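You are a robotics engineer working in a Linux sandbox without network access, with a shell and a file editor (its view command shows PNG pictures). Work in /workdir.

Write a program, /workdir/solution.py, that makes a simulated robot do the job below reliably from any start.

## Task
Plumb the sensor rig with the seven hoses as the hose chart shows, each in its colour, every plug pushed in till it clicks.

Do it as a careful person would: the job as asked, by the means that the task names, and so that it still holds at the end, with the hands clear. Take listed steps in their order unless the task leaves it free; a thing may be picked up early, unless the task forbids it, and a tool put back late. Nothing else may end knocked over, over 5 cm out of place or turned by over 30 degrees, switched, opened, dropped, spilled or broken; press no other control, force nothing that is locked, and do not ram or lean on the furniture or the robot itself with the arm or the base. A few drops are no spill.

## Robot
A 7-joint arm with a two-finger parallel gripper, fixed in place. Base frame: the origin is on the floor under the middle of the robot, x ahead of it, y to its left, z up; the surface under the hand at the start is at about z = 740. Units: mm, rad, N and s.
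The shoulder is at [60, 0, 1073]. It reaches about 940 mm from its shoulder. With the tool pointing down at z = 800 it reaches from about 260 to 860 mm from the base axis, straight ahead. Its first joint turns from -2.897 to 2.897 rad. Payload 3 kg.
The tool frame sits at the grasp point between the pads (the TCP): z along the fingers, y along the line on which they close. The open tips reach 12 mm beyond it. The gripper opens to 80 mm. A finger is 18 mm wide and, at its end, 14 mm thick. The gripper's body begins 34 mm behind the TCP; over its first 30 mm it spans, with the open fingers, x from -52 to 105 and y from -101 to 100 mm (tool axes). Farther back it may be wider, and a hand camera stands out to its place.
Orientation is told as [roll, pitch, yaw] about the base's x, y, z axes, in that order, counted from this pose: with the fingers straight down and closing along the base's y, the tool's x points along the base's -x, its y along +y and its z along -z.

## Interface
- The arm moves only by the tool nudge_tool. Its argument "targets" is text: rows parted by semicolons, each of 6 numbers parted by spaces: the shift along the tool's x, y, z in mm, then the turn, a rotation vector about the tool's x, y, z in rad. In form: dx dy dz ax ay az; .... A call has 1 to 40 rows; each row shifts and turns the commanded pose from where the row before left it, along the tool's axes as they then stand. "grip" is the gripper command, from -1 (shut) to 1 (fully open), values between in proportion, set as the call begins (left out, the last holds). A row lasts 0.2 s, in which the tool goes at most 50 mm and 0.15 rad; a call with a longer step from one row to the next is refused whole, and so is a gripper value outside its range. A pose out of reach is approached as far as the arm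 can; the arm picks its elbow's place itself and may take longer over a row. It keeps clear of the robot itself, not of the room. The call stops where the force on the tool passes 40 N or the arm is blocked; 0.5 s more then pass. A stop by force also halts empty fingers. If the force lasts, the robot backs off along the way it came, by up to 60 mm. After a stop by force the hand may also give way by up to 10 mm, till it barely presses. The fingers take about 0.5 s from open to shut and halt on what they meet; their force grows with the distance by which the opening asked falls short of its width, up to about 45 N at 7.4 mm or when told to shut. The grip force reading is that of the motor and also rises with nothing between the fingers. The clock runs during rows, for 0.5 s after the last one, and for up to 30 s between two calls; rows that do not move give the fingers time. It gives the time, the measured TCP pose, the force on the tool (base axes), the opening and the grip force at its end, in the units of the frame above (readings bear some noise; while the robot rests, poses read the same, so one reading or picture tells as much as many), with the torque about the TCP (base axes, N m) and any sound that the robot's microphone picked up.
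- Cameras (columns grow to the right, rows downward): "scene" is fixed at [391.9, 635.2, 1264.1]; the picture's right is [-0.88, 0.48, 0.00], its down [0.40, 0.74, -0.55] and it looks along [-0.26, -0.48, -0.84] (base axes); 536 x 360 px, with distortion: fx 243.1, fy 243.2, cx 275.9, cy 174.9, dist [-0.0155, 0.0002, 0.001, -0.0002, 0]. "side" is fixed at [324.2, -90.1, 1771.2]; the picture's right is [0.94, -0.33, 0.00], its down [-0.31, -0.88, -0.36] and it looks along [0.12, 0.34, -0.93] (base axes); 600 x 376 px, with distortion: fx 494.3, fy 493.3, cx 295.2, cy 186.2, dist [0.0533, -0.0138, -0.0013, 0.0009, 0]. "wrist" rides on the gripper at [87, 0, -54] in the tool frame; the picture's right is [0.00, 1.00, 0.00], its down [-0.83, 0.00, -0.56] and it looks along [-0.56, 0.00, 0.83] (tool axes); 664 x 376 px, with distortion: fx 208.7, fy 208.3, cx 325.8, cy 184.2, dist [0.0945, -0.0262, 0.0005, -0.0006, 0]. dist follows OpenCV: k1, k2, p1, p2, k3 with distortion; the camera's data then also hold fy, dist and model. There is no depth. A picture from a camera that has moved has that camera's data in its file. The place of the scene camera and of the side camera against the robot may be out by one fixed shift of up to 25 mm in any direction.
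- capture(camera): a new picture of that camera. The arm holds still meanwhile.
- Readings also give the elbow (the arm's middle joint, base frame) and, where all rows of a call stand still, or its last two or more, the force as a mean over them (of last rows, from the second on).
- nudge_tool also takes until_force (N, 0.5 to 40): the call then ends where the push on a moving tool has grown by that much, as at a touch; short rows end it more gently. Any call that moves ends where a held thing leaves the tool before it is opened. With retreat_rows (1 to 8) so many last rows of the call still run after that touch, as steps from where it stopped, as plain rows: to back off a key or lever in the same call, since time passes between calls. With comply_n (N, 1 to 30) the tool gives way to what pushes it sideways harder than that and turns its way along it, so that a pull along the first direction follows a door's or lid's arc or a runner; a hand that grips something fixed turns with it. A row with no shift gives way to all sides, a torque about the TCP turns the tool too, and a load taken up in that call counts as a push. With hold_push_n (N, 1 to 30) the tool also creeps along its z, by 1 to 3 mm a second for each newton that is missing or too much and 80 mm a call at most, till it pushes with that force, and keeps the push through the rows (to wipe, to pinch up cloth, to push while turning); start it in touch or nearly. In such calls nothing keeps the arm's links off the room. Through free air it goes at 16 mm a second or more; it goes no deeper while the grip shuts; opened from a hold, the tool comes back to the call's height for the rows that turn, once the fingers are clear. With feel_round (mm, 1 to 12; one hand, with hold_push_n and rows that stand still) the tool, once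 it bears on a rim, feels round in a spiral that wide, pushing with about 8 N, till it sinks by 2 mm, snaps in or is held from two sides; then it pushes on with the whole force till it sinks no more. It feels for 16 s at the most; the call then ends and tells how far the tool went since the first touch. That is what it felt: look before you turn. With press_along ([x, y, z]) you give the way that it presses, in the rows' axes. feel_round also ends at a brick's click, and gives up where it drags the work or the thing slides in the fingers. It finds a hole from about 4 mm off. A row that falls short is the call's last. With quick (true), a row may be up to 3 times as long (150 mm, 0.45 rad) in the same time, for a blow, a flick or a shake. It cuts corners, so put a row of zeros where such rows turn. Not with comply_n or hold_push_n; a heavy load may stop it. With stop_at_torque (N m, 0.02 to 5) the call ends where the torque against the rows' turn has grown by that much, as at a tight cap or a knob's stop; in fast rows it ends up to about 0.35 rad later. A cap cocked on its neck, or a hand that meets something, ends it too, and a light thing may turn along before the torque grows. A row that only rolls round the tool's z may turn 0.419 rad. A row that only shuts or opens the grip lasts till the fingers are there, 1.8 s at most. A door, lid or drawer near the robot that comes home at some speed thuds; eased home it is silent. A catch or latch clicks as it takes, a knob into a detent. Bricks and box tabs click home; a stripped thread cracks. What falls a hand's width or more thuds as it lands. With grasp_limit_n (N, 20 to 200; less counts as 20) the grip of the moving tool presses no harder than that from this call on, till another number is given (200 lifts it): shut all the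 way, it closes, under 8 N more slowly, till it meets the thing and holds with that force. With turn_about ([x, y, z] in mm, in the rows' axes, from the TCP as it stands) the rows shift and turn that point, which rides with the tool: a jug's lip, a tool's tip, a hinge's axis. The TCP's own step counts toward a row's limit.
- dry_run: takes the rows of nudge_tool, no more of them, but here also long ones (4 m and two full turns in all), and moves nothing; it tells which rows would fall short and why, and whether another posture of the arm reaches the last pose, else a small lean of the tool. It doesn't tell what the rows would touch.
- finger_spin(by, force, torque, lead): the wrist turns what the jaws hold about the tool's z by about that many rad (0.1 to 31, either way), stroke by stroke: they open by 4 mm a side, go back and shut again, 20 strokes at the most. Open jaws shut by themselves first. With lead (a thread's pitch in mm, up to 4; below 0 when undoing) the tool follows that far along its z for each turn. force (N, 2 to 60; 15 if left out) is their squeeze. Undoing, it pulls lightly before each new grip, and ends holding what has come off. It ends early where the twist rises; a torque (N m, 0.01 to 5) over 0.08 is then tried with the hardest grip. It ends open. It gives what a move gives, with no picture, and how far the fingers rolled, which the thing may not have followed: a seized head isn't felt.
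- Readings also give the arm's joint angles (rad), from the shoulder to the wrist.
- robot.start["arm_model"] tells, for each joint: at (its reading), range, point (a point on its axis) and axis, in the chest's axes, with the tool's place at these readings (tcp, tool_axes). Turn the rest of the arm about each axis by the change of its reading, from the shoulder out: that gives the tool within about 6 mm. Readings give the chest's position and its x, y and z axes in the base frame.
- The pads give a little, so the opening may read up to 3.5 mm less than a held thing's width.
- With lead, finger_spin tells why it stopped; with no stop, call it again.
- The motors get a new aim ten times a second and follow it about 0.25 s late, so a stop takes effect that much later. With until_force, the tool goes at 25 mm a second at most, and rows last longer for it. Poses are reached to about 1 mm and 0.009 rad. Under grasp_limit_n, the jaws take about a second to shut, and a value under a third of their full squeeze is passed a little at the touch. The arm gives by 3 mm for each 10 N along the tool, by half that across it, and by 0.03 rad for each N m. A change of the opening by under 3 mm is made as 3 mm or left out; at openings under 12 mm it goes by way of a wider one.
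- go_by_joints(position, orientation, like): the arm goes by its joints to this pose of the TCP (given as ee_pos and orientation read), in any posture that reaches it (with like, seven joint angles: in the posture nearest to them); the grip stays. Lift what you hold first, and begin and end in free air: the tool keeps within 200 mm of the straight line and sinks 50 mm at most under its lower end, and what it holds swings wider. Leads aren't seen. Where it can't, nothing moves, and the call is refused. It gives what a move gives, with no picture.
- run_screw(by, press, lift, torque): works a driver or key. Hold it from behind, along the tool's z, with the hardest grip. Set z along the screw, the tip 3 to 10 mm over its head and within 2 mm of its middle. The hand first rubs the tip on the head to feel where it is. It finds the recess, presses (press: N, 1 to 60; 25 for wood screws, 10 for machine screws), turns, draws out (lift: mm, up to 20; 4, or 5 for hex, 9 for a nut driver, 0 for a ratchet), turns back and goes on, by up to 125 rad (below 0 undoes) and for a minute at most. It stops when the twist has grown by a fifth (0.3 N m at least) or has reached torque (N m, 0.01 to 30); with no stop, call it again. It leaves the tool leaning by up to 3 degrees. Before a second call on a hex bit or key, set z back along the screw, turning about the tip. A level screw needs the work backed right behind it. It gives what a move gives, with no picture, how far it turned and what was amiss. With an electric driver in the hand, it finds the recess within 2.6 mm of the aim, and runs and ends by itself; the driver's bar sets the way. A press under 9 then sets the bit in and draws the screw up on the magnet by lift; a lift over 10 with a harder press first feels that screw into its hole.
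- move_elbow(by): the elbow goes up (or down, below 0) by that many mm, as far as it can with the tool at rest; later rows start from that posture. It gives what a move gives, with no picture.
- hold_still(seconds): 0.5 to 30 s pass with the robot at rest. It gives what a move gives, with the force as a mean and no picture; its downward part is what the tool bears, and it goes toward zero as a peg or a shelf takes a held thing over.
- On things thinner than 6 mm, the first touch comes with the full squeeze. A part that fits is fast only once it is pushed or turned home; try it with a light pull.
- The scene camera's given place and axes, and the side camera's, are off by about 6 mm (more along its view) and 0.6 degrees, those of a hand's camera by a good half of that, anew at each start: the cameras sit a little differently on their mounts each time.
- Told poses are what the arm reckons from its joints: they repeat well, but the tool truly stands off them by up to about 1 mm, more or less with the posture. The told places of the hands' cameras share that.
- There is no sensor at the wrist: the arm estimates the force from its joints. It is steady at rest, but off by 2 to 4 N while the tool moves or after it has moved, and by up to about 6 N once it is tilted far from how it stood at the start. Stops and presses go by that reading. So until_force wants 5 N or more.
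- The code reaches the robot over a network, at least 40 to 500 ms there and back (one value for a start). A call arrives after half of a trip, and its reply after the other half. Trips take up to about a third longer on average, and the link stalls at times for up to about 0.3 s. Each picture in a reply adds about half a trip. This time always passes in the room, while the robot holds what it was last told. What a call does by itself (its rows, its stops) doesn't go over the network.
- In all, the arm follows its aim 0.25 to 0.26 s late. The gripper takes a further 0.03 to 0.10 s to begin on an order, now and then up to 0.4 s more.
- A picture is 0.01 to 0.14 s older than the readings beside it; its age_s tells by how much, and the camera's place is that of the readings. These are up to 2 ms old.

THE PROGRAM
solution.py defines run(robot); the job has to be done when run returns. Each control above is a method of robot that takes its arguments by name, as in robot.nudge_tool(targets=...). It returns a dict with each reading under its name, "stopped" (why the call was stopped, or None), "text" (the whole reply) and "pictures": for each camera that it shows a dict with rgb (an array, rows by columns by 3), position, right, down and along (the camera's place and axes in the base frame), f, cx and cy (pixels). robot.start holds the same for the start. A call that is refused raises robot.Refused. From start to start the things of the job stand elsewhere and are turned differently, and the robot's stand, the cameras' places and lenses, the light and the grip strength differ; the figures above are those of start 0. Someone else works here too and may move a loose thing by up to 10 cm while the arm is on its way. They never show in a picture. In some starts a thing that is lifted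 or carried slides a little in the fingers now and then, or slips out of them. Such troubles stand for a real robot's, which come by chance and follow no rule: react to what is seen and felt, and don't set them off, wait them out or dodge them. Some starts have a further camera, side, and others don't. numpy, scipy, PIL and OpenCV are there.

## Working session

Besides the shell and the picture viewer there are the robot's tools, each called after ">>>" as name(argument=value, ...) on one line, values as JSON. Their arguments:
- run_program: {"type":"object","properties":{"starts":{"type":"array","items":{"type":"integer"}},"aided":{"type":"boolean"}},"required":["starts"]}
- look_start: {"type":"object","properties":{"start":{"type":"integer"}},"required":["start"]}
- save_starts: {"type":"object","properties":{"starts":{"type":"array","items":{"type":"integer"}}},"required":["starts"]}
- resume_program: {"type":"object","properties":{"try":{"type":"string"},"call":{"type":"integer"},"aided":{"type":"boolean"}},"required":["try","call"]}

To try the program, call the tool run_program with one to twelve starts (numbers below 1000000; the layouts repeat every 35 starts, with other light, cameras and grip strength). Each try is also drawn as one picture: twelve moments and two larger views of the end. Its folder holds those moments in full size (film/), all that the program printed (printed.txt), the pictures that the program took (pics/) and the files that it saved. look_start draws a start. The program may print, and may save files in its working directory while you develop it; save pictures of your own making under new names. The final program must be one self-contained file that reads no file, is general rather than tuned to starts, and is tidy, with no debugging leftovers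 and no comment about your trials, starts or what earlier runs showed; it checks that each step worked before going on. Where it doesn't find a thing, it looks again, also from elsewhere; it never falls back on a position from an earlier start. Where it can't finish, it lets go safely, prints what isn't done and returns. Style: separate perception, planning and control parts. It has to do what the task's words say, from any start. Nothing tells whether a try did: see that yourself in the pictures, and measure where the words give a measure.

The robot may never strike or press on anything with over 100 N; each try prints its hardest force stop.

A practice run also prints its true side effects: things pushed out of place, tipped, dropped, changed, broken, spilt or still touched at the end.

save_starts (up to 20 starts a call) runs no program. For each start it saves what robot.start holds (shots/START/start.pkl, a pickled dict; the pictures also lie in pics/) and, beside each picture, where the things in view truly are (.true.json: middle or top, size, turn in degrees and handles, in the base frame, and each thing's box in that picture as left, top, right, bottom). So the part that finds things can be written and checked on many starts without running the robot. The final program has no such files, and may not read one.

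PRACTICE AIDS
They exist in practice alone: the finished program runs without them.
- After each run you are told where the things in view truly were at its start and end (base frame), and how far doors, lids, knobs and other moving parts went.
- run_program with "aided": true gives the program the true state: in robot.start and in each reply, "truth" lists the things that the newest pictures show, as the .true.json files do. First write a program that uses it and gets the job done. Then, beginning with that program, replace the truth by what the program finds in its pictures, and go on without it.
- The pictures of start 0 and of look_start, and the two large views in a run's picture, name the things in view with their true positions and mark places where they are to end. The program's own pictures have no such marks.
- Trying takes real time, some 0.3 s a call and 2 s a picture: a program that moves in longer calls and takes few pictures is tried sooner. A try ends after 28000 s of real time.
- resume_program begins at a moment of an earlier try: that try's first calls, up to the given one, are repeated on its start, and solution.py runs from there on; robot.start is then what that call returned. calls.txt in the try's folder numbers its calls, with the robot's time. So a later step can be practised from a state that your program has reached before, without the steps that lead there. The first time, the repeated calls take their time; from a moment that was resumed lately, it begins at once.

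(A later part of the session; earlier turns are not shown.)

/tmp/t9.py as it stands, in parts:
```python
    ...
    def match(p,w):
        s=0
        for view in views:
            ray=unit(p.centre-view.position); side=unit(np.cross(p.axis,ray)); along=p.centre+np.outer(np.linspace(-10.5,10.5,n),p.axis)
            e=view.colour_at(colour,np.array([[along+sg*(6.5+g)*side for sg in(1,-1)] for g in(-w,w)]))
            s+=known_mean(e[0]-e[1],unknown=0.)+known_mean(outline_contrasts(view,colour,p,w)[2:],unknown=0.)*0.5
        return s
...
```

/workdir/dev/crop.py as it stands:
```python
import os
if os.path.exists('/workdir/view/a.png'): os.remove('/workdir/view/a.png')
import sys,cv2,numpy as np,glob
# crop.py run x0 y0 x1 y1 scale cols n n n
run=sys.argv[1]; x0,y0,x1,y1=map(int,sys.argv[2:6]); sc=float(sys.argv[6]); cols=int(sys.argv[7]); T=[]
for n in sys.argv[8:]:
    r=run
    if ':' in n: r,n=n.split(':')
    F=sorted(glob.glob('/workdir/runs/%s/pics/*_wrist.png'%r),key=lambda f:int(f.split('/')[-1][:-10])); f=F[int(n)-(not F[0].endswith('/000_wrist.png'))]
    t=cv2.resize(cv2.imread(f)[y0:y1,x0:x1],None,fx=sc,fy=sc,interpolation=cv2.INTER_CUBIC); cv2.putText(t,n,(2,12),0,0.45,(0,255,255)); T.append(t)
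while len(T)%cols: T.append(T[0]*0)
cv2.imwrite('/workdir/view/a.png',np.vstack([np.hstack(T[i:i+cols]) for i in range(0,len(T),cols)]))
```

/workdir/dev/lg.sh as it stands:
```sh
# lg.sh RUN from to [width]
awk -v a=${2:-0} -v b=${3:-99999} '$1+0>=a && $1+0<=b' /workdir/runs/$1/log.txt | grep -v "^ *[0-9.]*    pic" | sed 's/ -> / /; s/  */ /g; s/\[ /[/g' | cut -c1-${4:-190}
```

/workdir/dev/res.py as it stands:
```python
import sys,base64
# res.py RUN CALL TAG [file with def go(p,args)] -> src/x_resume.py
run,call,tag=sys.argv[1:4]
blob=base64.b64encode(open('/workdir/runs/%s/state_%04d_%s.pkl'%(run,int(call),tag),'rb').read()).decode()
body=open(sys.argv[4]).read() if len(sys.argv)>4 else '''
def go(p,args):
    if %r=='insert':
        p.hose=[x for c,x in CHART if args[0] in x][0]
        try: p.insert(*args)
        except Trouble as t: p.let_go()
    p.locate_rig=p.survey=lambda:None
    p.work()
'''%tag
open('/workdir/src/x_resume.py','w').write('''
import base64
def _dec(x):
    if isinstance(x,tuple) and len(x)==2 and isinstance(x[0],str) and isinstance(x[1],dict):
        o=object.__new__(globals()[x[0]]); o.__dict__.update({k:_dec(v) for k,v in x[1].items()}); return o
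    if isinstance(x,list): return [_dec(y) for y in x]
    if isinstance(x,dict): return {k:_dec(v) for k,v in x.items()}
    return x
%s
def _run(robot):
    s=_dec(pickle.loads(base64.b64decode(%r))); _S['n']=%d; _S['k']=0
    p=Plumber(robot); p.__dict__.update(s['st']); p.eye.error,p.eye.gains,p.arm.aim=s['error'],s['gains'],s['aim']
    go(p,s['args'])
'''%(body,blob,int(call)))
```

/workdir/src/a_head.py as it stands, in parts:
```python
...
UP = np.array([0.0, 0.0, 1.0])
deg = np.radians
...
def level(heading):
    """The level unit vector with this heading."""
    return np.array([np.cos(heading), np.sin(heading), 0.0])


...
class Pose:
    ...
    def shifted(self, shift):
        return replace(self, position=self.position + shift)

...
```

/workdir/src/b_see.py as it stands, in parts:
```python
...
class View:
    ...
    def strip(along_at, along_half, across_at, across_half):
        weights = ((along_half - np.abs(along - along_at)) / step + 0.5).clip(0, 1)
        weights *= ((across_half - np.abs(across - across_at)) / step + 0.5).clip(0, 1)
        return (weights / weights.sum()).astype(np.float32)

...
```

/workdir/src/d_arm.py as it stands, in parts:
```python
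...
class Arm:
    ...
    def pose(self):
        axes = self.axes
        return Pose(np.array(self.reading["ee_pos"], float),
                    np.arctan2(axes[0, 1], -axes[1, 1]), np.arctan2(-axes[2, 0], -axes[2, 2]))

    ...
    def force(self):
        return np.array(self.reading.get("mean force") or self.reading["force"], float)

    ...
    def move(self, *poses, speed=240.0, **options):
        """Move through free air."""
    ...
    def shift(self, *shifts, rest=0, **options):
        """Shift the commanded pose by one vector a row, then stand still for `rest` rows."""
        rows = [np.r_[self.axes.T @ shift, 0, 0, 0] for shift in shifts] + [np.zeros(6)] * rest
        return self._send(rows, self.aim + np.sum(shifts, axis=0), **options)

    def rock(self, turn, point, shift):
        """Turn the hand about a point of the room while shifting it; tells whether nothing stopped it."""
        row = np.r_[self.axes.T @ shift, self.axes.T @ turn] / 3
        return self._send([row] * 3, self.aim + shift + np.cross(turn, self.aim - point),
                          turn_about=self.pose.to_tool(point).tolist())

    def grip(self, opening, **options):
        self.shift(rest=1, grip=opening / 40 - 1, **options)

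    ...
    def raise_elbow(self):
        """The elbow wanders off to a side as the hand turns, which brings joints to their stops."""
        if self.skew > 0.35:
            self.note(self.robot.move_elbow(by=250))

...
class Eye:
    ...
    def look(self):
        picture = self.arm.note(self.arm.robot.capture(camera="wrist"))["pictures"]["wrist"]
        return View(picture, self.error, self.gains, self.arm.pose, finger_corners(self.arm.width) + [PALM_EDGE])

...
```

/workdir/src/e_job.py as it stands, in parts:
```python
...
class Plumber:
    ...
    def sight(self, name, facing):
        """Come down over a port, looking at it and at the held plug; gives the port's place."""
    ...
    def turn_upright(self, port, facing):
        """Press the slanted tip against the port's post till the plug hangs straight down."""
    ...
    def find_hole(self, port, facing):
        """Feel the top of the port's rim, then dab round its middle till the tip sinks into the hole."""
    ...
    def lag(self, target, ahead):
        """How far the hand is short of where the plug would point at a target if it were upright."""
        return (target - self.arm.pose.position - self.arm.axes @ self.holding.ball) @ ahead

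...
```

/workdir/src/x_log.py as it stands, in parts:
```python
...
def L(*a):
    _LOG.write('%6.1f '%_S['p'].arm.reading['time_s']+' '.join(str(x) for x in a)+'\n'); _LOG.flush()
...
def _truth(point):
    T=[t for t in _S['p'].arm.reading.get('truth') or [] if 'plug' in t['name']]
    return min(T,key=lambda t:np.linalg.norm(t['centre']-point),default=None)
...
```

```bash
cd /workdir; cat > /tmp/p.py <<'E'
import re,glob,sys
pat=sys.argv[2]
for f in sorted(glob.glob('/workdir/runs/%s/log.txt'%sys.argv[1])):
    ins=''
    for l in open(f):
        if '>> insert' in l: ins=re.sub(r'.*>> insert \[(\w).*\] (h\d+ t-?\d+).*',r'\1 \2',l.strip()); first=True
        if ' push ' in l and re.match(pat,ins) and first:
            first=False; x=re.sub(r' +',' ',l.strip()).replace('[ ','[')
            print(f.split('/')[-2][9:],ins,re.sub(r'.* push (\w)\w+ ball \[.*?\] ',r'\1 ',x).replace('true ','').replace('hand ',''))
E
python3 /tmp/p.py '026_*' B; python3 /tmp/p.py 026_start20 '.' | head -10;  sh dev/lg.sh 026_start18 290 368 230
```

```text
11 B h258 t20 F [0.7 1.4 12.8] [-5.2 -0.2 13.3] tilt 2 F [-0.6 -6.5 26.5] 10@27 15@26 20@25 22@25 22@26 24@25 26@24 25@24 25@24 26@23
13 B h253 t20 T [-1.8 -2. 10.5] [-7.9 -0.1 16.1] tilt 2 F [1.1 -4.2 20.5] 10@29 15@28 20@27 21@27 23@27 19@25 20@22
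14 B h256 t20 T [0.3 -0.4 11. ] [-6.5 0.2 13.1] tilt 1 F [-0.4 -0.2 18. ] 10@26 15@26 22@25 21@25 26@25 27@24 18@20
15 B h251 t20 T [-0.7 -0.2 11. ] [-6.8 0.1 13.8] tilt 5 F [2.2 -8.6 20.7] 10@29 15@28 18@27 23@27 24@27 24@27 21@22 21@22
16 B h250 t20 F [0.4 -0.3 13.3] [-5.9 0. 12.1] tilt 3 F [1.1 -7.9 27.5] 9@27 13@26 17@25 20@25 25@26 24@25 24@23 27@23 27@24 28@23
17 B h255 t20 T [-1.5 -0.6 11.4] [-6.5 0.6 13.8] tilt 2 F [1. -4.2 13. ] 8@27 11@27 16@26 13@22
18 B h250 t20 F [2.7 -1.7 13. ] [-4.2 -0.7 12.1] tilt 1 F [1.8 -6.2 27.5] 10@27 12@27 17@26 23@25 23@25 26@24 23@23 29@23 28@24 28@23
18 B h250 t20 T [3.1 -3.1 11. ] [-5.2 0.2 10.8] tilt 3 F [-3.4 -5.8 20.7] 12@26 15@25 20@24 22@24 22@24 20@21 21@19
20 B h258 t20 F [-2.1 0.7 12.1] [-6.5 -0.1 10.5] tilt 3 F [0.5 -2.2 23.4] 11@27 16@25 19@25 20@24 25@24 22@23 23@22 27@22 27@23 23@20
21 B h259 t20 T [-0.3 1.3 10.8] [-5.7 0.1 12.1] tilt 3 F [3.8 -2.3 20.3] 11@26 14@25 20@24 17@21 20@21
26 B h251 t20 T [-0.5 1.2 11. ] [-5.8 0.4 12.1] tilt 3 F [0.8 -4.2 15.9] 8@25 13@24 16@24 16@20
8 B h251 t20 T [-1.3 -0.4 11.1] [-5.9 -0.2 13.7] tilt 4 F [1.6 -4.9 25. ] 8@29 13@28 17@27 23@26 21@26 25@26 20@23 26@23 25@23
9 B h251 t20 T [-0.1 1. 12. ] [-5.7 0.1 12.9] tilt 4 F [-2.1 -1.4 22.6] 14@28 16@27 20@26 22@26 23@26 24@25 23@22 23@22
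20 G h138 t20 T [-0.1 -0.2 10.1] [-4.7 0.3 13.9] tilt 0 F [-3. -0.4 20.6] 10@28 13@27 16@26 20@26 22@26 19@23 21@21
20 F h148 t20 T [0. 0.1 10.1] [-4.8 -0.4 14.8] tilt 1 F [-1.6 0.8 18.2] 9@29 14@28 17@27 20@27 23@27 25@27 18@22
20 H h338 t15 T [0. -0.2 11.1] [-6.4 -0.2 13. ] tilt 3 F [1.1 2.7 19.7] 9@28 13@28 18@26 21@26 17@24 20@22
20 V h118 t20 T [-0.6 -0.2 11.1] [-4.2 -0.1 14.4] tilt 2 F [0.9 -1.4 16. ] 8@29 13@27 17@26 16@23
20 A h128 t20 T F [1.3 1.7 25.5] 11@27 14@26 19@25 21@25 23@25 24@24 24@23 21@21 26@21 26@19
20 4 h128 t20 T F [3.9 -0.8 17.9] 14@27 18@27 23@26 25@26 23@26 26@25 18@20
20 C h118 t20 T [-0.1 -0.2 11.1] [-6.3 -0. 11.3] tilt 2 F [1.7 1. 21.6] 11@27 14@26 18@25 23@24 21@24 27@23 22@21 22@19
20 2 h98 t20 T [1.6 -0.6 11.1] [-2.4 0.5 13. ] tilt 3 F [-0.4 3.2 23.7] 11@28 15@28 20@27 22@26 21@25 26@25 25@24 24@22
20 1 h278 t20 T [0.5 0.8 12.1] [-6.4 0.2 12.9] tilt 3 F [-1.1 -1.8 20.7] 12@28 17@26 20@25 24@25 23@25 21@22
20 B h258 t20 F [-2.1 0.7 12.1] [-6.5 -0.1 10.5] tilt 3 F [0.5 -2.2 23.4] 11@27 16@25 19@25 20@24 25@24 22@23 23@22 27@22 27@23 23@20
 290.4 turn_upright None Hold([-6.8 -0.1 11.9] 80) ball [-10.8 -0.8 6.1] true [-10.9 -2.6 24. ] hand [-6.5 1.7 13.3] tilt 3 F [-2.8 1.2 0.6] 
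 299.5 find_hole None 0.8 1.6 ball [-0.5 -0.8 0.2] true [-0.1 -2.3 18. ] hand [-6. 1.4 13.3] tilt 2 F [-1.5 0.9 -0.1] 
 312.8 push False ball [0.5 -0.7 -5.1] true [-0.1 -2.3 13. ] hand [-7. 1.5 13.2] tilt 3 F [-0.7 -0.9 28.1] 10@29 13@28 16@28 20@27 22@27 25@26 27@25 25@26 26@26 28@25
 313.9 #176 Pose([115 -189 84] h330 t9) F [2.5, 0.5, 14.9] 11.7 
 319.9 swing None ball [1.4 -0.3 -5.6] true [0.8 -2.6 13. ] hand [-7.3 2.2 12.8] tilt 6 F [-11.3 0.1 17.4] 
 333.2 push False ball [5.1 -0.2 -6. ] true [1.1 -1.7 13. ] hand [-10.6 1.4 12.9] tilt 8 F [-6.2 1.1 26. ] 29@24 29@24 30@24 29@24 26@24 27@24 30@24 28@24 26@24 26@24
 334.3 #191 Pose([119 -191 83] h330 t10) F [-1.7, 1.1, 14.8] 11.0 
 340.4 swing None ball [-1.9 -0.8 -8.3] true [-3.3 -2.2 13. ] hand [-8.1 1.3 10.1] tilt 8 F [16.9 -0.3 7.2] 
 353.7 push False ball [-3.7 -0.6 -11.1] true [-3.3 -2.2 13. ] hand [-6.6 1.5 7.1] tilt 8 F [15.8 1.1 29.8] 19@22 20@22 23@22 22@22 25@22 25@21 26@20 24@20 25@20 30@19
 354.8 #206 Pose([111 -187 78] h330 t9) F [19.1, 10.1, 16.5] 11.7 
 360.9 swing None ball [-1.1 -0.8 -16.4] true [0.8 -2.6 13. ] hand [-6.7 1.7 1.7] tilt 5 F [-9.4 0.8 17.4] 
 362.4 push False ball [-1.1 -0.8 -16.4] true [0.8 -2.6 13. ] hand [-6.7 1.7 1.7] tilt 5 F [-12.5 -1. 27.1] 27@14
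 364.3 insert TROUBLE the plug did not click home Pose([114 -189 73] h330 t10)
 364.3 plug_next TROUBLE the plug did not click home Pose([114 -189 73] h330 t10)
 364.3 plan_set_down Plug([-102 -307 14] h86 r0)
 366.9 #213 Pose([112 -190 71] h329 t10) F [-1.3, -3.0, -5.2] 12.4 snap stopped in row 3: the force on the tool changed by as much as was asked; the commanded pose now lies on the ro
 366.9 caught Pose([112 -190 71] h329 t10) F [-1.3 -3. -5.2]
```

```bash
cd /workdir; cat > /tmp/go.py <<'E'
def go(p,args):
    name,ins=args; arm=p.arm; facing=(ins.home.heading,ins.home.tilt)
    arm.raise_elbow()
    port=p.sight(name,facing); p.turn_upright(port,facing); p.find_hole(port,facing)
    B=_S['B']; a=level(facing[0]); l=level(facing[0]+np.pi/2); out=[]
    def st(tag=''):
        t=_truth(arm.pose.position); c=np.array(t['centre'])
        out.append(' '.join(map(str,(tag,'tcp',((arm.pose.position-port)@B),'c',((c-port)@B),'t',t['tilt'],'F',(arm.force@B).round(),'M',(np.array(arm.reading['torque'])@B*10),arm.reading.get('heard') or '',(arm.reading['stopped'] or '')[:30]))))
    st('in')
    for i in range(14):
        arm.shift(UP*-1.3,rest=2); st()
        if arm.clicked: break
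    for i in range(14):
        arm.shift(UP*2,rest=2); st('up')
    L('\n'+'\n'.join(out))
E
python3 dev/res.py 026_start20 544 insert /tmp/go.py; sh dev/mk.sh src/x_log.py src/x_resume.py
```

```text
1721 solution.py
```

>>> resume_program(try="026_start20", call=544, aided=true)

```text
start 20: the program ran to its end; ended at 1033 s after 47 calls; force stops 0; side effects: rig hose red3 b is still touched; picture: runs/027_start20/film.png
truly, at the start (base frame, mm): red hose middle [244.0, 428.0, 751.0]; red hose plug middle [291.0, 347.0, 754.0], turned 41.0 degrees; red hose plug middle [319.0, 372.0, 754.0], turned -138.0 degrees; white hose middle [812.0, 22.0, 751.0]; white hose plug middle [737.0, 79.0, 754.0], turned -138.0 degrees; white hose plug middle [765.0, 104.0, 754.0], turned 41.0 degrees; white hose middle [744.0, -37.0, 751.0]; white hose plug middle [669.0, 19.0, 754.0], turned -138.0 degrees; white hose plug middle [698.0, 44.0, 754.0], turned 41.0 degrees; white hose middle [677.0, -97.0, 751.0]; white hose plug middle [602.0, -40.0, 754.0], turned -138.0 degrees; white hose plug middle [630.0, -15.0, 754.0], turned 41.0 degrees; yellow hose middle [190.0, 380.0, 751.0]; yellow hose plug middle [237.0, 299.0, 754.0], turned -137.0 degrees; yellow hose plug middle [265.0, 324.0, 754.0], turned -137.0 degrees; green hose middle [353.0, 523.0, 751.0]
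truly, at the end (base frame, mm): red hose middle [546.0, 212.0, 851.0]; red hose plug middle [477.0, 282.0, 807.0], turned 160.0 degrees; red hose plug middle [641.0, 148.0, 813.0], turned 167.0 degrees; white hose middle [810.0, 20.0, 751.0]; white hose plug middle [738.0, 79.0, 755.0], turned -142.0 degrees; white hose plug middle [768.0, 103.0, 755.0], turned -141.0 degrees; white hose middle [683.0, 267.0, 851.0]; white hose plug middle [660.0, 234.0, 809.0], turned -160.0 degrees; white hose plug middle [611.0, 272.0, 809.0], turned 119.0 degrees; white hose middle [592.0, 251.0, 845.0]; white hose plug middle [697.0, 204.0, 809.0], turned 17.0 degrees; white hose plug middle [486.0, 234.0, 806.0], turned 138.0 degrees; yellow hose middle [593.0, 172.0, 823.0]; yellow hose plug middle [562.0, 137.0, 796.0], turned -12.0 degrees; yellow hose plug middle [537.0, 235.0, 806.0], turned -1.0 degrees; green hose middle [352.0, 523.0, 751.0]
seated 124ACFGHV
```

```bash
cd /workdir; grep -v ' pic \|#' runs/027*/log.txt | cut -c1-150 | sed 's/  */ /g'
```

```text
 969.3 elbow q [ 0.7 0.5 -0.5 1.9 0.6 1.1 -2.4] skew 0.48 > q [ 0.5 0.5 -0.3 1.9 0.5 1.1 -2.4] skew 0.30 
 985.9 turn_upright None Hold([-6. 1. 10.6] 70) ball [-9.5 -1. 5.6] true [-10.6 -0. 23.1] hand [-6.4 0.1 12.8] tilt 1 F [-0.3 0.5 0.7] 
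 995.1 find_hole None 0.1 1.8 ball [-0.5 -0.6 0.7] true [-1.4 0.1 18.1] hand [-6.1 0.3 12.7] tilt 1 F [-0.5 0.6 1.5] 
1032.7 
in tcp [ 9.4 0.9 28. ] c [-0.6 0.5 18.1] t 1 F [-1. 1. 2.] M [-1.9 0.3 2.9] stopped in row 8: the force on
 tcp [ 9.4 0.9 28. ] c [-0.6 0.5 18.1] t 1 F [-1. 0. 3.] M [-2.1 0.5 3. ] 
 tcp [ 9.6 0.9 28. ] c [-0.6 0.5 18.1] t 1 F [-1. -1. 6.] M [-2.4 0.9 3. ] 
 tcp [ 9.5 0.9 27. ] c [-0.6 0.5 17.1] t 1 F [-2. -2. 9.] M [-2.2 1.4 3. ] 
 tcp [ 9.6 1. 27. ] c [-0.6 0.5 17.1] t 1 F [-3. -2. 10.] M [-2.4 1.5 3.1] 
 tcp [ 9.5 1.1 26.4] c [-0.6 0.5 16.1] t 1 F [-2. -4. 11.] M [-2.8 1.6 3. ] 
 tcp [ 9.6 1.1 25.9] c [ 0. 1.3 16.1] t 1 F [-2. -4. 14.] M [-3.1 2.4 3.2] 
 tcp [ 9.6 1. 25.5] c [ 0. 1.3 15.1] t 1 F [-2. -5. 16.] M [-3.2 2.7 3.3] 
 tcp [10. 1.2 25.1] c [ 0. 1.3 15.1] t 2 F [-3. -4. 18.] M [-3.1 3.3 3.2] 
 tcp [ 9.9 1.3 25. ] c [ 0. 1.3 15.1] t 2 F [-2. -4. 19.] M [-3.2 3. 3.4] 
 tcp [10.1 1.6 24.3] c [ 0. 1.3 15.1] t 2 F [-2. -4. 21.] M [-3.6 3.4 3.6] 
 tcp [10.2 1.6 24.3] c [ 0. 1.3 14.1] t 2 F [-2. -5. 23.] M [-3.8 3.7 3.5] 
 tcp [10.6 1.7 23.9] c [ 0.8 0.7 14.1] t 3 F [-3. -5. 27.] M [-3.2 4.3 3.4] 
 tcp [10.9 1.7 23.8] c [ 0.8 0.7 14.1] t 4 F [-3. -7. 29.] M [-3.6 4.2 3.8] 
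 tcp [11.3 1.7 23.6] c [ 1.4 1.4 14.1] t 4 F [-3. -8. 31.] M [-3.7 4.1 3.7] 
up tcp [11.2 1.6 23.6] c [ 1.4 1.4 14.1] t 4 F [-2. -5. 27.] M [-2.9 3.5 3.4] 
up tcp [11.3 1.7 23.6] c [ 1.4 1.4 14.1] t 4 F [-2. -5. 23.] M [-2.9 3.1 3.6] 
up tcp [11.2 1.6 23.6] c [ 1.4 1.4 14.1] t 4 F [ 0. -2. 18.] M [-2.3 2.3 3.2] 
up tcp [11.2 1.6 23.6] c [ 1.4 1.4 14.1] t 4 F [-0. -3. 14.] M [-2.1 1.7 3.3] 
up tcp [11.1 1.6 23.6] c [ 1.4 1.4 14.1] t 4 F [ 1. -1. 10.] M [-1.9 1.3 3.1] 
up tcp [11.1 1.6 23.6] c [ 1.4 1.4 14.1] t 4 F [1. 0. 6.] M [-1.4 0.7 2.8] 
up tcp [11. 1.5 23.7] c [ 0.8 0.7 14.1] t 4 F [3. 2. 1.] M [-1.2 -0.2 2.7] 
up tcp [10.8 1.2 23.8] c [ 0.8 0.7 14.1] t 3 F [ 4. 3. -3.] M [-0.9 -0.9 2.6] 
up tcp [10.4 0.9 23.9] c [ 0.8 0.7 14.1] t 2 F [ 4. 4. -7.] M [-0.5 -1.2 2.3] 
up tcp [ 9.9 0.8 24. ] c [ 0. 1.3 14.1] t 1 F [ 4. 4. -11.] M [-0.4 -1.5 2.5] 
up tcp [ 9.7 0.7 32.3] c [-0.6 0.5 23.1] t 0 F [ 0. 2. -1.] M [-2. 0.3 0.7] 
up tcp [ 9.8 0.5 34.3] c [-0.6 0.5 24.1] t 0 F [-1. 1. 1.] M [-1.8 0.2 0.5] 
up tcp [ 9.7 0.7 36.2] c [-0.6 0.5 26.1] t 0 F [-0. 1. 1.] M [-1.6 0.3 0.5] 
up tcp [ 9.4 0.5 38.3] c [-0.6 0.5 28.1] t 0 F [0. 1. 1.] M [-1. 0.4 0. ] 
```

```bash
cd /workdir; cat > /tmp/go.py <<'E'
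def go(p,args):
    name,ins=args; arm=p.arm; facing=(ins.home.heading,ins.home.tilt)
    arm.raise_elbow()
    port=p.sight(name,facing); p.turn_upright(port,facing)
    B=_S['B']; a=level(facing[0]); l=level(facing[0]+np.pi/2); out=[]
    def st(tag=''):
        t=_truth(arm.pose.position); c=np.array(t['centre'])
        out.append(' '.join(map(str,(tag,((arm.pose.position-port)@B),'c%.0f'%((c-port)[2]),'t',t['tilt'],'F',(arm.force@B).round().astype(int),'M',(np.array(arm.reading['torque'])@B*100).round().astype(int),arm.reading.get('heard') or '',(arm.reading['stopped'] or '')[:10]))))
    for mode in ('null','twist','twistnull'):
        p.find_hole(port,facing); arm.clicked=False; st(mode); F0=arm.force.copy(); tw=0
        arm.shift(*[UP*-1.4]*3); st()
        for i in range(12):
            ease=np.zeros(3)
            if 'null' in mode: ease=l*np.clip(0.2*(arm.force-F0)@l,-1,1)+a*np.clip(0.7*p.lag(port,a),-0.7,0.7)
            want=deg(6)*(-1)**i if 'twist' in mode else 0
            down=np.clip(0.3*(28-arm.force[2]),0,1.3)
            arm.rock(UP*(want-tw),port,ease-UP*down); tw=want; st()
            if arm.clicked: break
        arm.rock(UP*(-tw),port,UP*0.2*arm.force[2])
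        arm.shift(*[UP*2]*9); st('out'); arm.aim=arm.pose.position
    L('\n'+'\n'.join(out))
E
python3 dev/res.py 026_start20 544 insert /tmp/go.py; sh dev/mk.sh src/x_log.py src/x_resume.py
```

```text
1727 solution.py
```

>>> resume_program(try="026_start20", call=544, aided=true)

```text
start 20: the program ran to its end; ended at 1127 s after 109 calls; force stops 0; side effects: rig hose red3 b is still touched; picture: runs/028_start20/film.png
truly, at the start (base frame, mm): red hose middle [244.0, 428.0, 751.0]; red hose plug middle [291.0, 347.0, 754.0], turned 41.0 degrees; red hose plug middle [319.0, 372.0, 754.0], turned -138.0 degrees; white hose middle [812.0, 22.0, 751.0]; white hose plug middle [737.0, 79.0, 754.0], turned -138.0 degrees; white hose plug middle [765.0, 104.0, 754.0], turned 41.0 degrees; white hose middle [744.0, -37.0, 751.0]; white hose plug middle [669.0, 19.0, 754.0], turned -138.0 degrees; white hose plug middle [698.0, 44.0, 754.0], turned 41.0 degrees; white hose middle [677.0, -97.0, 751.0]; white hose plug middle [602.0, -40.0, 754.0], turned -138.0 degrees; white hose plug middle [630.0, -15.0, 754.0], turned 41.0 degrees; yellow hose middle [190.0, 380.0, 751.0]; yellow hose plug middle [237.0, 299.0, 754.0], turned -137.0 degrees; yellow hose plug middle [265.0, 324.0, 754.0], turned -137.0 degrees; green hose middle [353.0, 523.0, 751.0]
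truly, at the end (base frame, mm): red hose middle [539.0, 211.0, 844.0]; red hose plug middle [474.0, 283.0, 807.0], turned 159.0 degrees; red hose plug middle [634.0, 144.0, 799.0], turned 164.0 degrees; white hose middle [810.0, 20.0, 751.0]; white hose plug middle [738.0, 79.0, 755.0], turned -142.0 degrees; white hose plug middle [768.0, 103.0, 755.0], turned -141.0 degrees; white hose middle [679.0, 263.0, 852.0]; white hose plug middle [655.0, 229.0, 810.0], turned -160.0 degrees; white hose plug middle [608.0, 269.0, 810.0], turned 117.0 degrees; white hose middle [589.0, 248.0, 847.0]; white hose plug middle [692.0, 198.0, 811.0], turned 14.0 degrees; white hose plug middle [482.0, 234.0, 806.0], turned 136.0 degrees; yellow hose middle [588.0, 167.0, 815.0]; yellow hose plug middle [555.0, 135.0, 796.0], turned -13.0 degrees; yellow hose plug middle [533.0, 234.0, 806.0], turned -3.0 degrees; green hose middle [352.0, 523.0, 751.0]
seated 124ACFGHV
```

```bash
cd /workdir; grep -v ' pic \|#' runs/028*/log.txt | cut -c1-150 | sed 's/  */ /g'
```

```text
 969.3 elbow q [ 0.7 0.5 -0.5 1.9 0.6 1.1 -2.4] skew 0.48 > q [ 0.5 0.4 -0.3 1.9 0.5 1.1 -2.4] skew 0.30 
 981.6 turn_upright None Hold([-6.1 1.2 10.6] 71) ball [-8.9 -0.7 6.1] true [-9.2 0.1 23.1] hand [-5.8 0.4 12.9] tilt 1 F [-0.9 0.8 -0.3] 
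 990.6 find_hole None -0.2 2.2 ball [-1.8 -0.7 0.6] true [-1.4 0.1 17.1] hand [-5. 0.4 13.3] tilt 2 F [-0.5 -0.8 0.1] 
1048.1 find_hole None -0.7 0.3 0.3 0.6 0.3 0.4 0.3 1.5 ball [-1.8 -3.6 1.8] true [-1.1 -2.7 19.1] hand [-5.1 0.4 12.4] tilt 5 F [-0.5 0.7 1. ]
1105.3 find_hole None 0.4 -0.1 -0.1 0.7 0.2 0.0 -0.2 2.4 ball [-0.7 -3.7 -0.2] true [-1.1 -2.7 17.1] hand [-6.1 0.2 12.8] tilt 1 F [-1.1 0.3 0.
1126.7 
null [ 9. 0.8 27.8] c17 t 2 F [-1 -1 0] M [-1 -4 10] stopped in
 [ 9.2 0.8 27.3] c17 t 2 F [-2 -4 9] M [-9 9 14] 
 [ 9.3 0.9 26.9] c17 t 2 F [-3 -3 11] M [-6 15 13] 
 [ 9.3 0.9 26.4] c16 t 2 F [-4 -4 13] M [-9 19 14] 
 [ 9.9 1. 26.1] c16 t 1 F [-5 -2 14] M [-8 21 11] 
 [10.5 1. 25.8] c16 t 1 F [-4 -3 15] M [-8 21 11] 
 [10.4 1. 25.5] c15 t 1 F [-4 -3 18] M [-7 23 7] 
 [10.4 0.9 25.2] c15 t 1 F [-3 -2 19] M [-4 25 9] 
 [10.3 0.7 25. ] c15 t 1 F [-3 -2 21] M [-8 26 9] 
 [10.4 0.7 24.7] c15 t 1 F [-3 -3 23] M [-6 27 13] 
 [10.4 0.7 24.4] c14 t 1 F [-3 -2 24] M [-4 28 11] 
 [10.6 0.5 23.8] c14 t 1 F [-3 -2 25] M [-4 27 10] 
 [10.6 0.3 23.7] c14 t 1 F [-2 -1 26] M [ 1 26 12] 
 [10.5 0.4 23.3] c13 t 1 F [-1 -2 27] M [-4 24 12] 
out [ 8.1 -3.1 32.6] c22 t 5 F [0 0 1] M [-10 7 3] 
twist [ 9. -2. 29.] c19 t 5 F [0 1 1] M [-6 5 7] stopped in
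 [ 9.2 -2.2 27.8] c17 t 1 F [-3 0 8] M [-12 14 10] 
 [ 9.5 -1.1 26.8] c17 t 1 F [-3 0 8] M [-16 4 13] 
 [ 9.5 -3.1 26.4] c16 t 1 F [-4 -2 10] M [-13 15 25] 
 [ 9.8 -0.9 25.8] c15 t 2 F [-5 -1 13] M [-14 13 20] 
 [10.9 -2.7 25.2] c15 t 3 F [-3 -1 14] M [-14 18 12] 
 [11.2 -0.8 24.9] c15 t 3 F [-3 -4 17] M [-49 7 21] 
 [11.1 -3.1 24.3] c14 t 4 F [-1 -4 19] M [-26 25 39] 
 [11.5 -0.6 23.8] c14 t 5 F [-4 -8 23] M [-33 28 29] 
 [11.7 -3.1 23.5] c13 t 5 F [-3 -6 22] M [-32 38 27] 
 [11.9 -0.9 23.4] c13 t 6 F [-5 -6 25] M [-41 19 18] 
 [12.1 -2.8 22.9] c13 t 6 F [-6 -6 24] M [-34 20 35] 
 [12.2 -0.6 22.6] c13 t 6 F [-5 -9 27] M [-34 23 18] 
 [12.3 -2.9 22.2] c13 t 6 F [-4 -8 26] M [-32 32 32] 
out [10.8 -1.7 34. ] c24 t 1 F [0 2 1] M [-23 2 12] 
twistnull [10.1 -2.1 27. ] c17 t 1 F [-1 0 1] M [ 3 -4 21] stopped in
 [10.3 -2.1 26.7] c17 t 1 F [-3 -3 10] M [-6 9 23] 
 [10.2 -1.4 25.8] c16 t 1 F [-2 1 10] M [-15 2 26] 
 [10.4 -3.7 25.5] c16 t 1 F [-1 2 10] M [-19 20 22] 
 [10.2 -1.1 24.9] c15 t 1 F [-1 -3 13] M [-29 9 21] 
 [10. -3.3 24.5] c15 t 1 F [ 1 0 14] M [-22 16 19] 
 [10.3 -1.3 24. ] c15 t 1 F [-1 1 16] M [-37 2 15] 
 [10.2 -3.4 23.6] c14 t 1 F [ 0 -4 20] M [-38 27 19] 
 [10.2 -1.5 23.2] c14 t 1 F [ 0 -1 19] M [-19 8 12] 
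 [10.2 -3.7 22.8] c13 t 1 F [ 1 1 22] M [-29 18 19] 
 [10.2 -1.3 22.5] c13 t 1 F [-1 -4 26] M [-32 2 2] 
 [10. -3.8 22.2] c13 t 0 F [ 1 -1 24] M [-15 14 9] 
 [ 9.4 -2.1 21.8] c13 t 2 F [ 0 -2 26] M [-8 17 11] 
 [ 8.8 -4. 21.5] c12 t 4 F [-1 -2 26] M [-5 19 11] 
out [ 7.3 -7.4 23.5] c14 t 5 F [ 7 3 -18] M [ -8 -35 2] 
```

```bash
cd /workdir; cat > /tmp/go.py <<'E'
def go(p,args):
    name,ins=args; arm=p.arm; facing=(ins.home.heading,ins.home.tilt)
    arm.raise_elbow()
    port=p.sight(name,facing); p.turn_upright(port,facing)
    B=_S['B']; a=level(facing[0]); l=level(facing[0]+np.pi/2); out=[]
    def st(tag=''):
        t=_truth(arm.pose.position); c=np.array(t['centre'])
        out.append(' '.join(map(str,(tag,((arm.pose.position-port)@B),'c%.0f'%((c-port)[2]),'t',t['tilt'],'F',(arm.force@B).round().astype(int),'M',(np.array(arm.reading['torque'])@B*100).round().astype(int),arm.width,arm.reading.get('heard') or '',(arm.reading['stopped'] or '')[:10]))))
    p.find_hole(port,facing); arm.clicked=False; st('in'); F0=arm.force.copy()
    arm.shift(*[UP*-1.4]*3); st()
    for i in range(17):
        ease=l*np.clip(0.2*(arm.force-F0)@l,-1,1)+a*np.clip(0.7*p.lag(port,a),-0.7,0.7)
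        down=np.clip(0.4*(38-arm.force[2]),0,2 if i<7 else 1)
        arm.shift(ease-UP*down,rest=2); st()
        if arm.clicked: break
    arm.shift(*[UP*0.2*arm.force[2]]*2); st('rel')
    arm.grip(22); st('open'); p.eye.look(); arm.move(arm.pose.shifted(UP*30-a*10),speed=30); p.eye.look()
    L('\n'+'\n'.join(out))
E
python3 dev/res.py 026_start20 544 insert /tmp/go.py; sh dev/mk.sh src/x_log.py src/x_resume.py
```

```text
1724 solution.py
```

>>> resume_program(try="026_start20", call=544, aided=true)

```text
start 20: the program ran to its end; ended at 1020 s after 39 calls; force stops 0; side effects: none; picture: runs/029_start20/film.png
truly, at the start (base frame, mm): red hose middle [244.0, 428.0, 751.0]; red hose plug middle [291.0, 347.0, 754.0], turned 41.0 degrees; red hose plug middle [319.0, 372.0, 754.0], turned -138.0 degrees; white hose middle [812.0, 22.0, 751.0]; white hose plug middle [737.0, 79.0, 754.0], turned -138.0 degrees; white hose plug middle [765.0, 104.0, 754.0], turned 41.0 degrees; white hose middle [744.0, -37.0, 751.0]; white hose plug middle [669.0, 19.0, 754.0], turned -138.0 degrees; white hose plug middle [698.0, 44.0, 754.0], turned 41.0 degrees; white hose middle [677.0, -97.0, 751.0]; white hose plug middle [602.0, -40.0, 754.0], turned -138.0 degrees; white hose plug middle [630.0, -15.0, 754.0], turned 41.0 degrees; yellow hose middle [190.0, 380.0, 751.0]; yellow hose plug middle [237.0, 299.0, 754.0], turned -137.0 degrees; yellow hose plug middle [265.0, 324.0, 754.0], turned -137.0 degrees; green hose middle [353.0, 523.0, 751.0]
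truly, at the end (base frame, mm): red hose middle [544.0, 212.0, 842.0]; red hose plug middle [477.0, 282.0, 807.0], turned 159.0 degrees; red hose plug middle [640.0, 148.0, 797.0], turned 166.0 degrees; white hose middle [810.0, 20.0, 751.0]; white hose plug middle [738.0, 79.0, 755.0], turned -142.0 degrees; white hose plug middle [768.0, 103.0, 755.0], turned -141.0 degrees; white hose middle [683.0, 268.0, 851.0]; white hose plug middle [660.0, 234.0, 809.0], turned -160.0 degrees; white hose plug middle [611.0, 272.0, 809.0], turned 119.0 degrees; white hose middle [594.0, 250.0, 846.0]; white hose plug middle [697.0, 204.0, 810.0], turned 17.0 degrees; white hose plug middle [486.0, 234.0, 806.0], turned 138.0 degrees; yellow hose middle [593.0, 171.0, 813.0]; yellow hose plug middle [562.0, 137.0, 796.0], turned -12.0 degrees; yellow hose plug middle [537.0, 235.0, 806.0], turned -1.0 degrees; green hose middle [352.0, 523.0, 751.0]
seated 124ACFGHV
```

```bash
cd /workdir; grep -v ' pic \|#' runs/029*/log.txt | cut -c1-150 | sed 's/  */ /g'
```

```text
 969.3 elbow q [ 0.7 0.5 -0.5 1.9 0.6 1.1 -2.4] skew 0.48 > q [ 0.5 0.5 -0.3 1.9 0.5 1.1 -2.4] skew 0.30 
 981.6 turn_upright None Hold([-6.1 1. 10.6] 70) ball [-8.9 -1.3 6.7] true [-9.2 0.1 24.1] hand [-5.8 -0.4 12.6] tilt 2 F [-0.7 0.7 0.1] 
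 990.9 find_hole None 0.1 1.8 ball [-1.2 -0.7 0.7] true [-1.4 0.1 18.1] hand [-5.6 0.2 12.4] tilt 2 F [-2.1 0.1 0.9] 
1019.7 
in [ 9. 0.7 27.9] c18 t 2 F [-2 0 1] M [-13 -9 14] 11.9 stopped in
 [ 9. 0.8 27.3] c17 t 1 F [-3 -2 9] M [-19 4 18] 11.9 
 [ 9. 0.9 26.7] c16 t 1 F [-4 -2 10] M [-17 9 16] 11.9 
 [ 9.3 0.8 25.8] c16 t 1 F [-5 -3 15] M [-21 17 16] 11.9 
 [ 9.6 0.9 25.3] c15 t 1 F [-5 -4 17] M [-21 15 20] 11.9 
 [10. 0.8 25.1] c15 t 1 F [-6 -2 19] M [-17 21 17] 11.9 
 [10. 0.7 24.7] c14 t 1 F [-5 -2 23] M [-18 22 15] 11.9 
 [10. 0.7 23.6] c14 t 1 F [-4 -2 25] M [-13 24 19] 11.9 
 [10.1 0.8 23.2] c13 t 1 F [-4 -3 29] M [-19 27 21] 11.9 
 [10.1 0.6 23.2] c13 t 1 F [-3 -1 29] M [-11 27 19] 11.9 
 [10.2 0.6 22.9] c13 t 1 F [-3 -1 30] M [-13 30 18] 11.9 
 [10.2 0.4 22.8] c13 t 1 F [-2 0 32] M [-10 27 17] 11.9 
 [10.1 0.5 22.6] c13 t 1 F [-2 -2 34] M [-15 26 22] 11.9 
 [10. 0.3 22.6] c13 t 1 F [-1 0 36] M [-14 24 20] 11.9 
 [ 8.8 0.1 20.2] c12 t 2 F [-1 1 32] M [-16 23 18] 11.9 
 [ 8.8 0.3 19. ] c12 t 3 F [-2 1 32] M [-11 24 19] 11.9 
 [ 8.9 0.4 17.5] c12 t 3 F [-3 -1 32] M [-16 24 21] 11.6 
 [ 9.1 0.3 17. ] c12 t 3 F [-4 -1 32] M [-17 27 22] 11.9 
 [ 9.4 0.5 15.6] c12 t 3 F [-4 0 32] M [-18 24 24] 11.6 
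rel [ 9.1 0.4 15.7] c12 t 3 F [3 9 4] M [-2 -7 17] 11.6 
open [ 9.1 0.5 15.7] c12 t 4 F [-1 0 1] M [-19 -5 27] 21.8 
```

```bash
cd /workdir; ls runs/029_start20/pics runs/029_start20/film | tr '\n' ' '; python3 - <<'E'
import glob,cv2,numpy as np
F=sorted(glob.glob('/workdir/runs/029_start20/pics/*_wrist.png'),key=lambda f:int(f.split('/')[-1][:-10]))
T=[cv2.resize(cv2.imread(f)[90:290,226:426],None,fx=2.6,fy=2.6,interpolation=cv2.INTER_CUBIC) for f in F[-3:]]
cv2.imwrite('/workdir/view/a.png',np.hstack(T))
E
```

```text
runs/029_start20/film: 00_962s.png 01_962s.png 02_962s.png 03_1014s.png 04_1014s.png 05_1014s.png 06_1014s.png 07_1014s.png 08_1014s.png 09_1020s.png 10_1020s.png 11_1020s.png  runs/029_start20/pics: 599_wrist.json 599_wrist.png 601_wrist.json 601_wrist.png 634_wrist.json 634_wrist.png 636_wrist.json 636_wrist.png 
```

View /workdir/view/a.png

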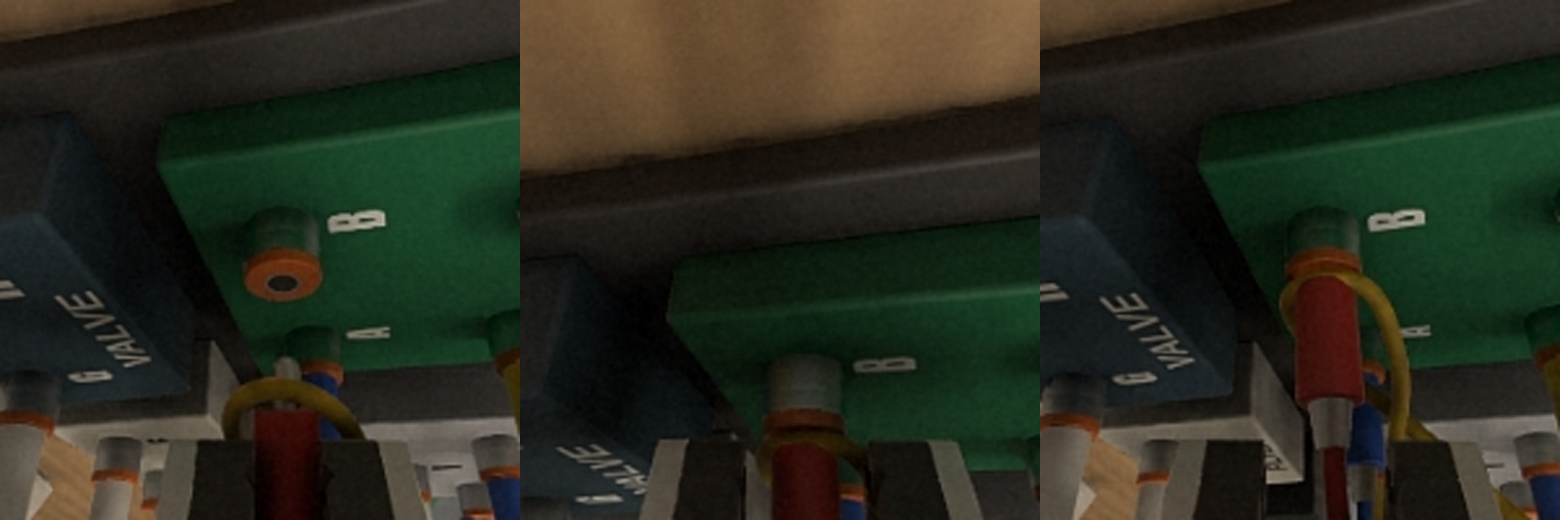

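```bash
cd /workdir; python3 dev/crop.py 026_start20 176 70 476 330 1.0 5 98 99 100 026_start11:94 026_start11:95 026_start11:96 026_start18:136 026_start18:137 026_start18:138 026_start18:34 026_start14:$(python3 dev/sm.py 026_start14 | grep '>B' | head -1 | sed 's/.* k\([0-9]*\).*/\1/') 026_start15:$(python3 dev/sm.py 026_start15 | grep '>B' | head -1 | sed 's/.* k\([0-9]*\).*/\1/') 026_start16:$(python3 dev/sm.py 026_start16 | grep '>B' | head -1 | sed 's/.* k\([0-9]*\).*/\1/') 026_start8:$(python3 dev/sm.py 026_start8 | grep '>B' | head -1 | sed 's/.* k\([0-9]*\).*/\1/') 026_start9:$(python3 dev/sm.py 026_start9 | grep '>B' | head -1 | sed 's/.* k\([0-9]*\).*/\1/')
```

```text
(no output)
```

View /workdir/view/a.png

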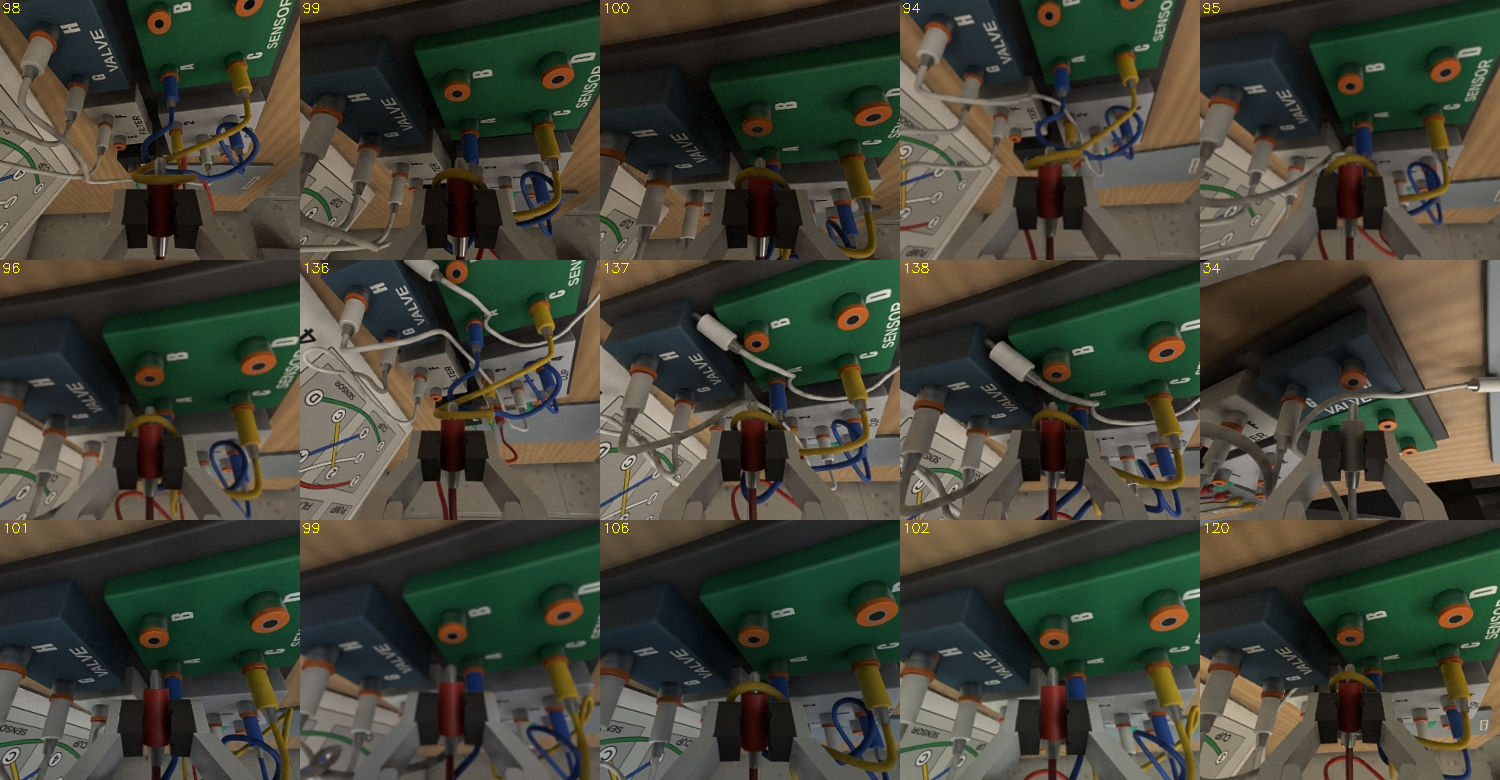

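```bash
cd /workdir; k() { echo 026_start$1:$(( $(python3 dev/sm.py 026_start$1 | grep '>B' | head -1 | sed 's/.* k\([0-9]*\).*/\1/') - $2 )); }; python3 dev/crop.py 026_start20 246 170 406 310 1.9 5 98 026_start11:94 026_start18:136 $(k 16 2) $(k 9 2) $(k 14 2) $(k 15 2) $(k 8 2) $(k 13 2) $(k 17 2); grep -h '>> insert \[[2C]\|>> insert \[[4A]' runs/026_start{20,11,18,16,9,14,15,8,13,17}/log.txt | sed 's/.*insert \[\(.\).*\] \(h[0-9]* t[0-9]*\).*/\1 \2/' | tr '\n' ';'
```

```text
A h128 t20;4 h128 t20;C h118 t20;2 h98 t20;A h128 t20;4 h128 t20;C h118 t20;2 h98 t20;A h130 t20;4 h130 t20;C h120 t20;2 h100 t20;A h130 t20;4 h130 t20;C h120 t20;2 h100 t20;A h131 t20;4 h131 t20;C h121 t20;2 h101 t20;A h126 t20;4 h136 t20;C h126 t20;2 h16 t20;A h131 t20;4 h121 t20;C h121 t20;2 h11 t20;A h131 t20;4 h131 t20;C h121 t20;2 h1 t20;A h83 t20;4 h123 t20;C h123 t20;2 h93 t20;A h125 t20;4 h125 t20;C h115 t20;2 h5 t20;
```

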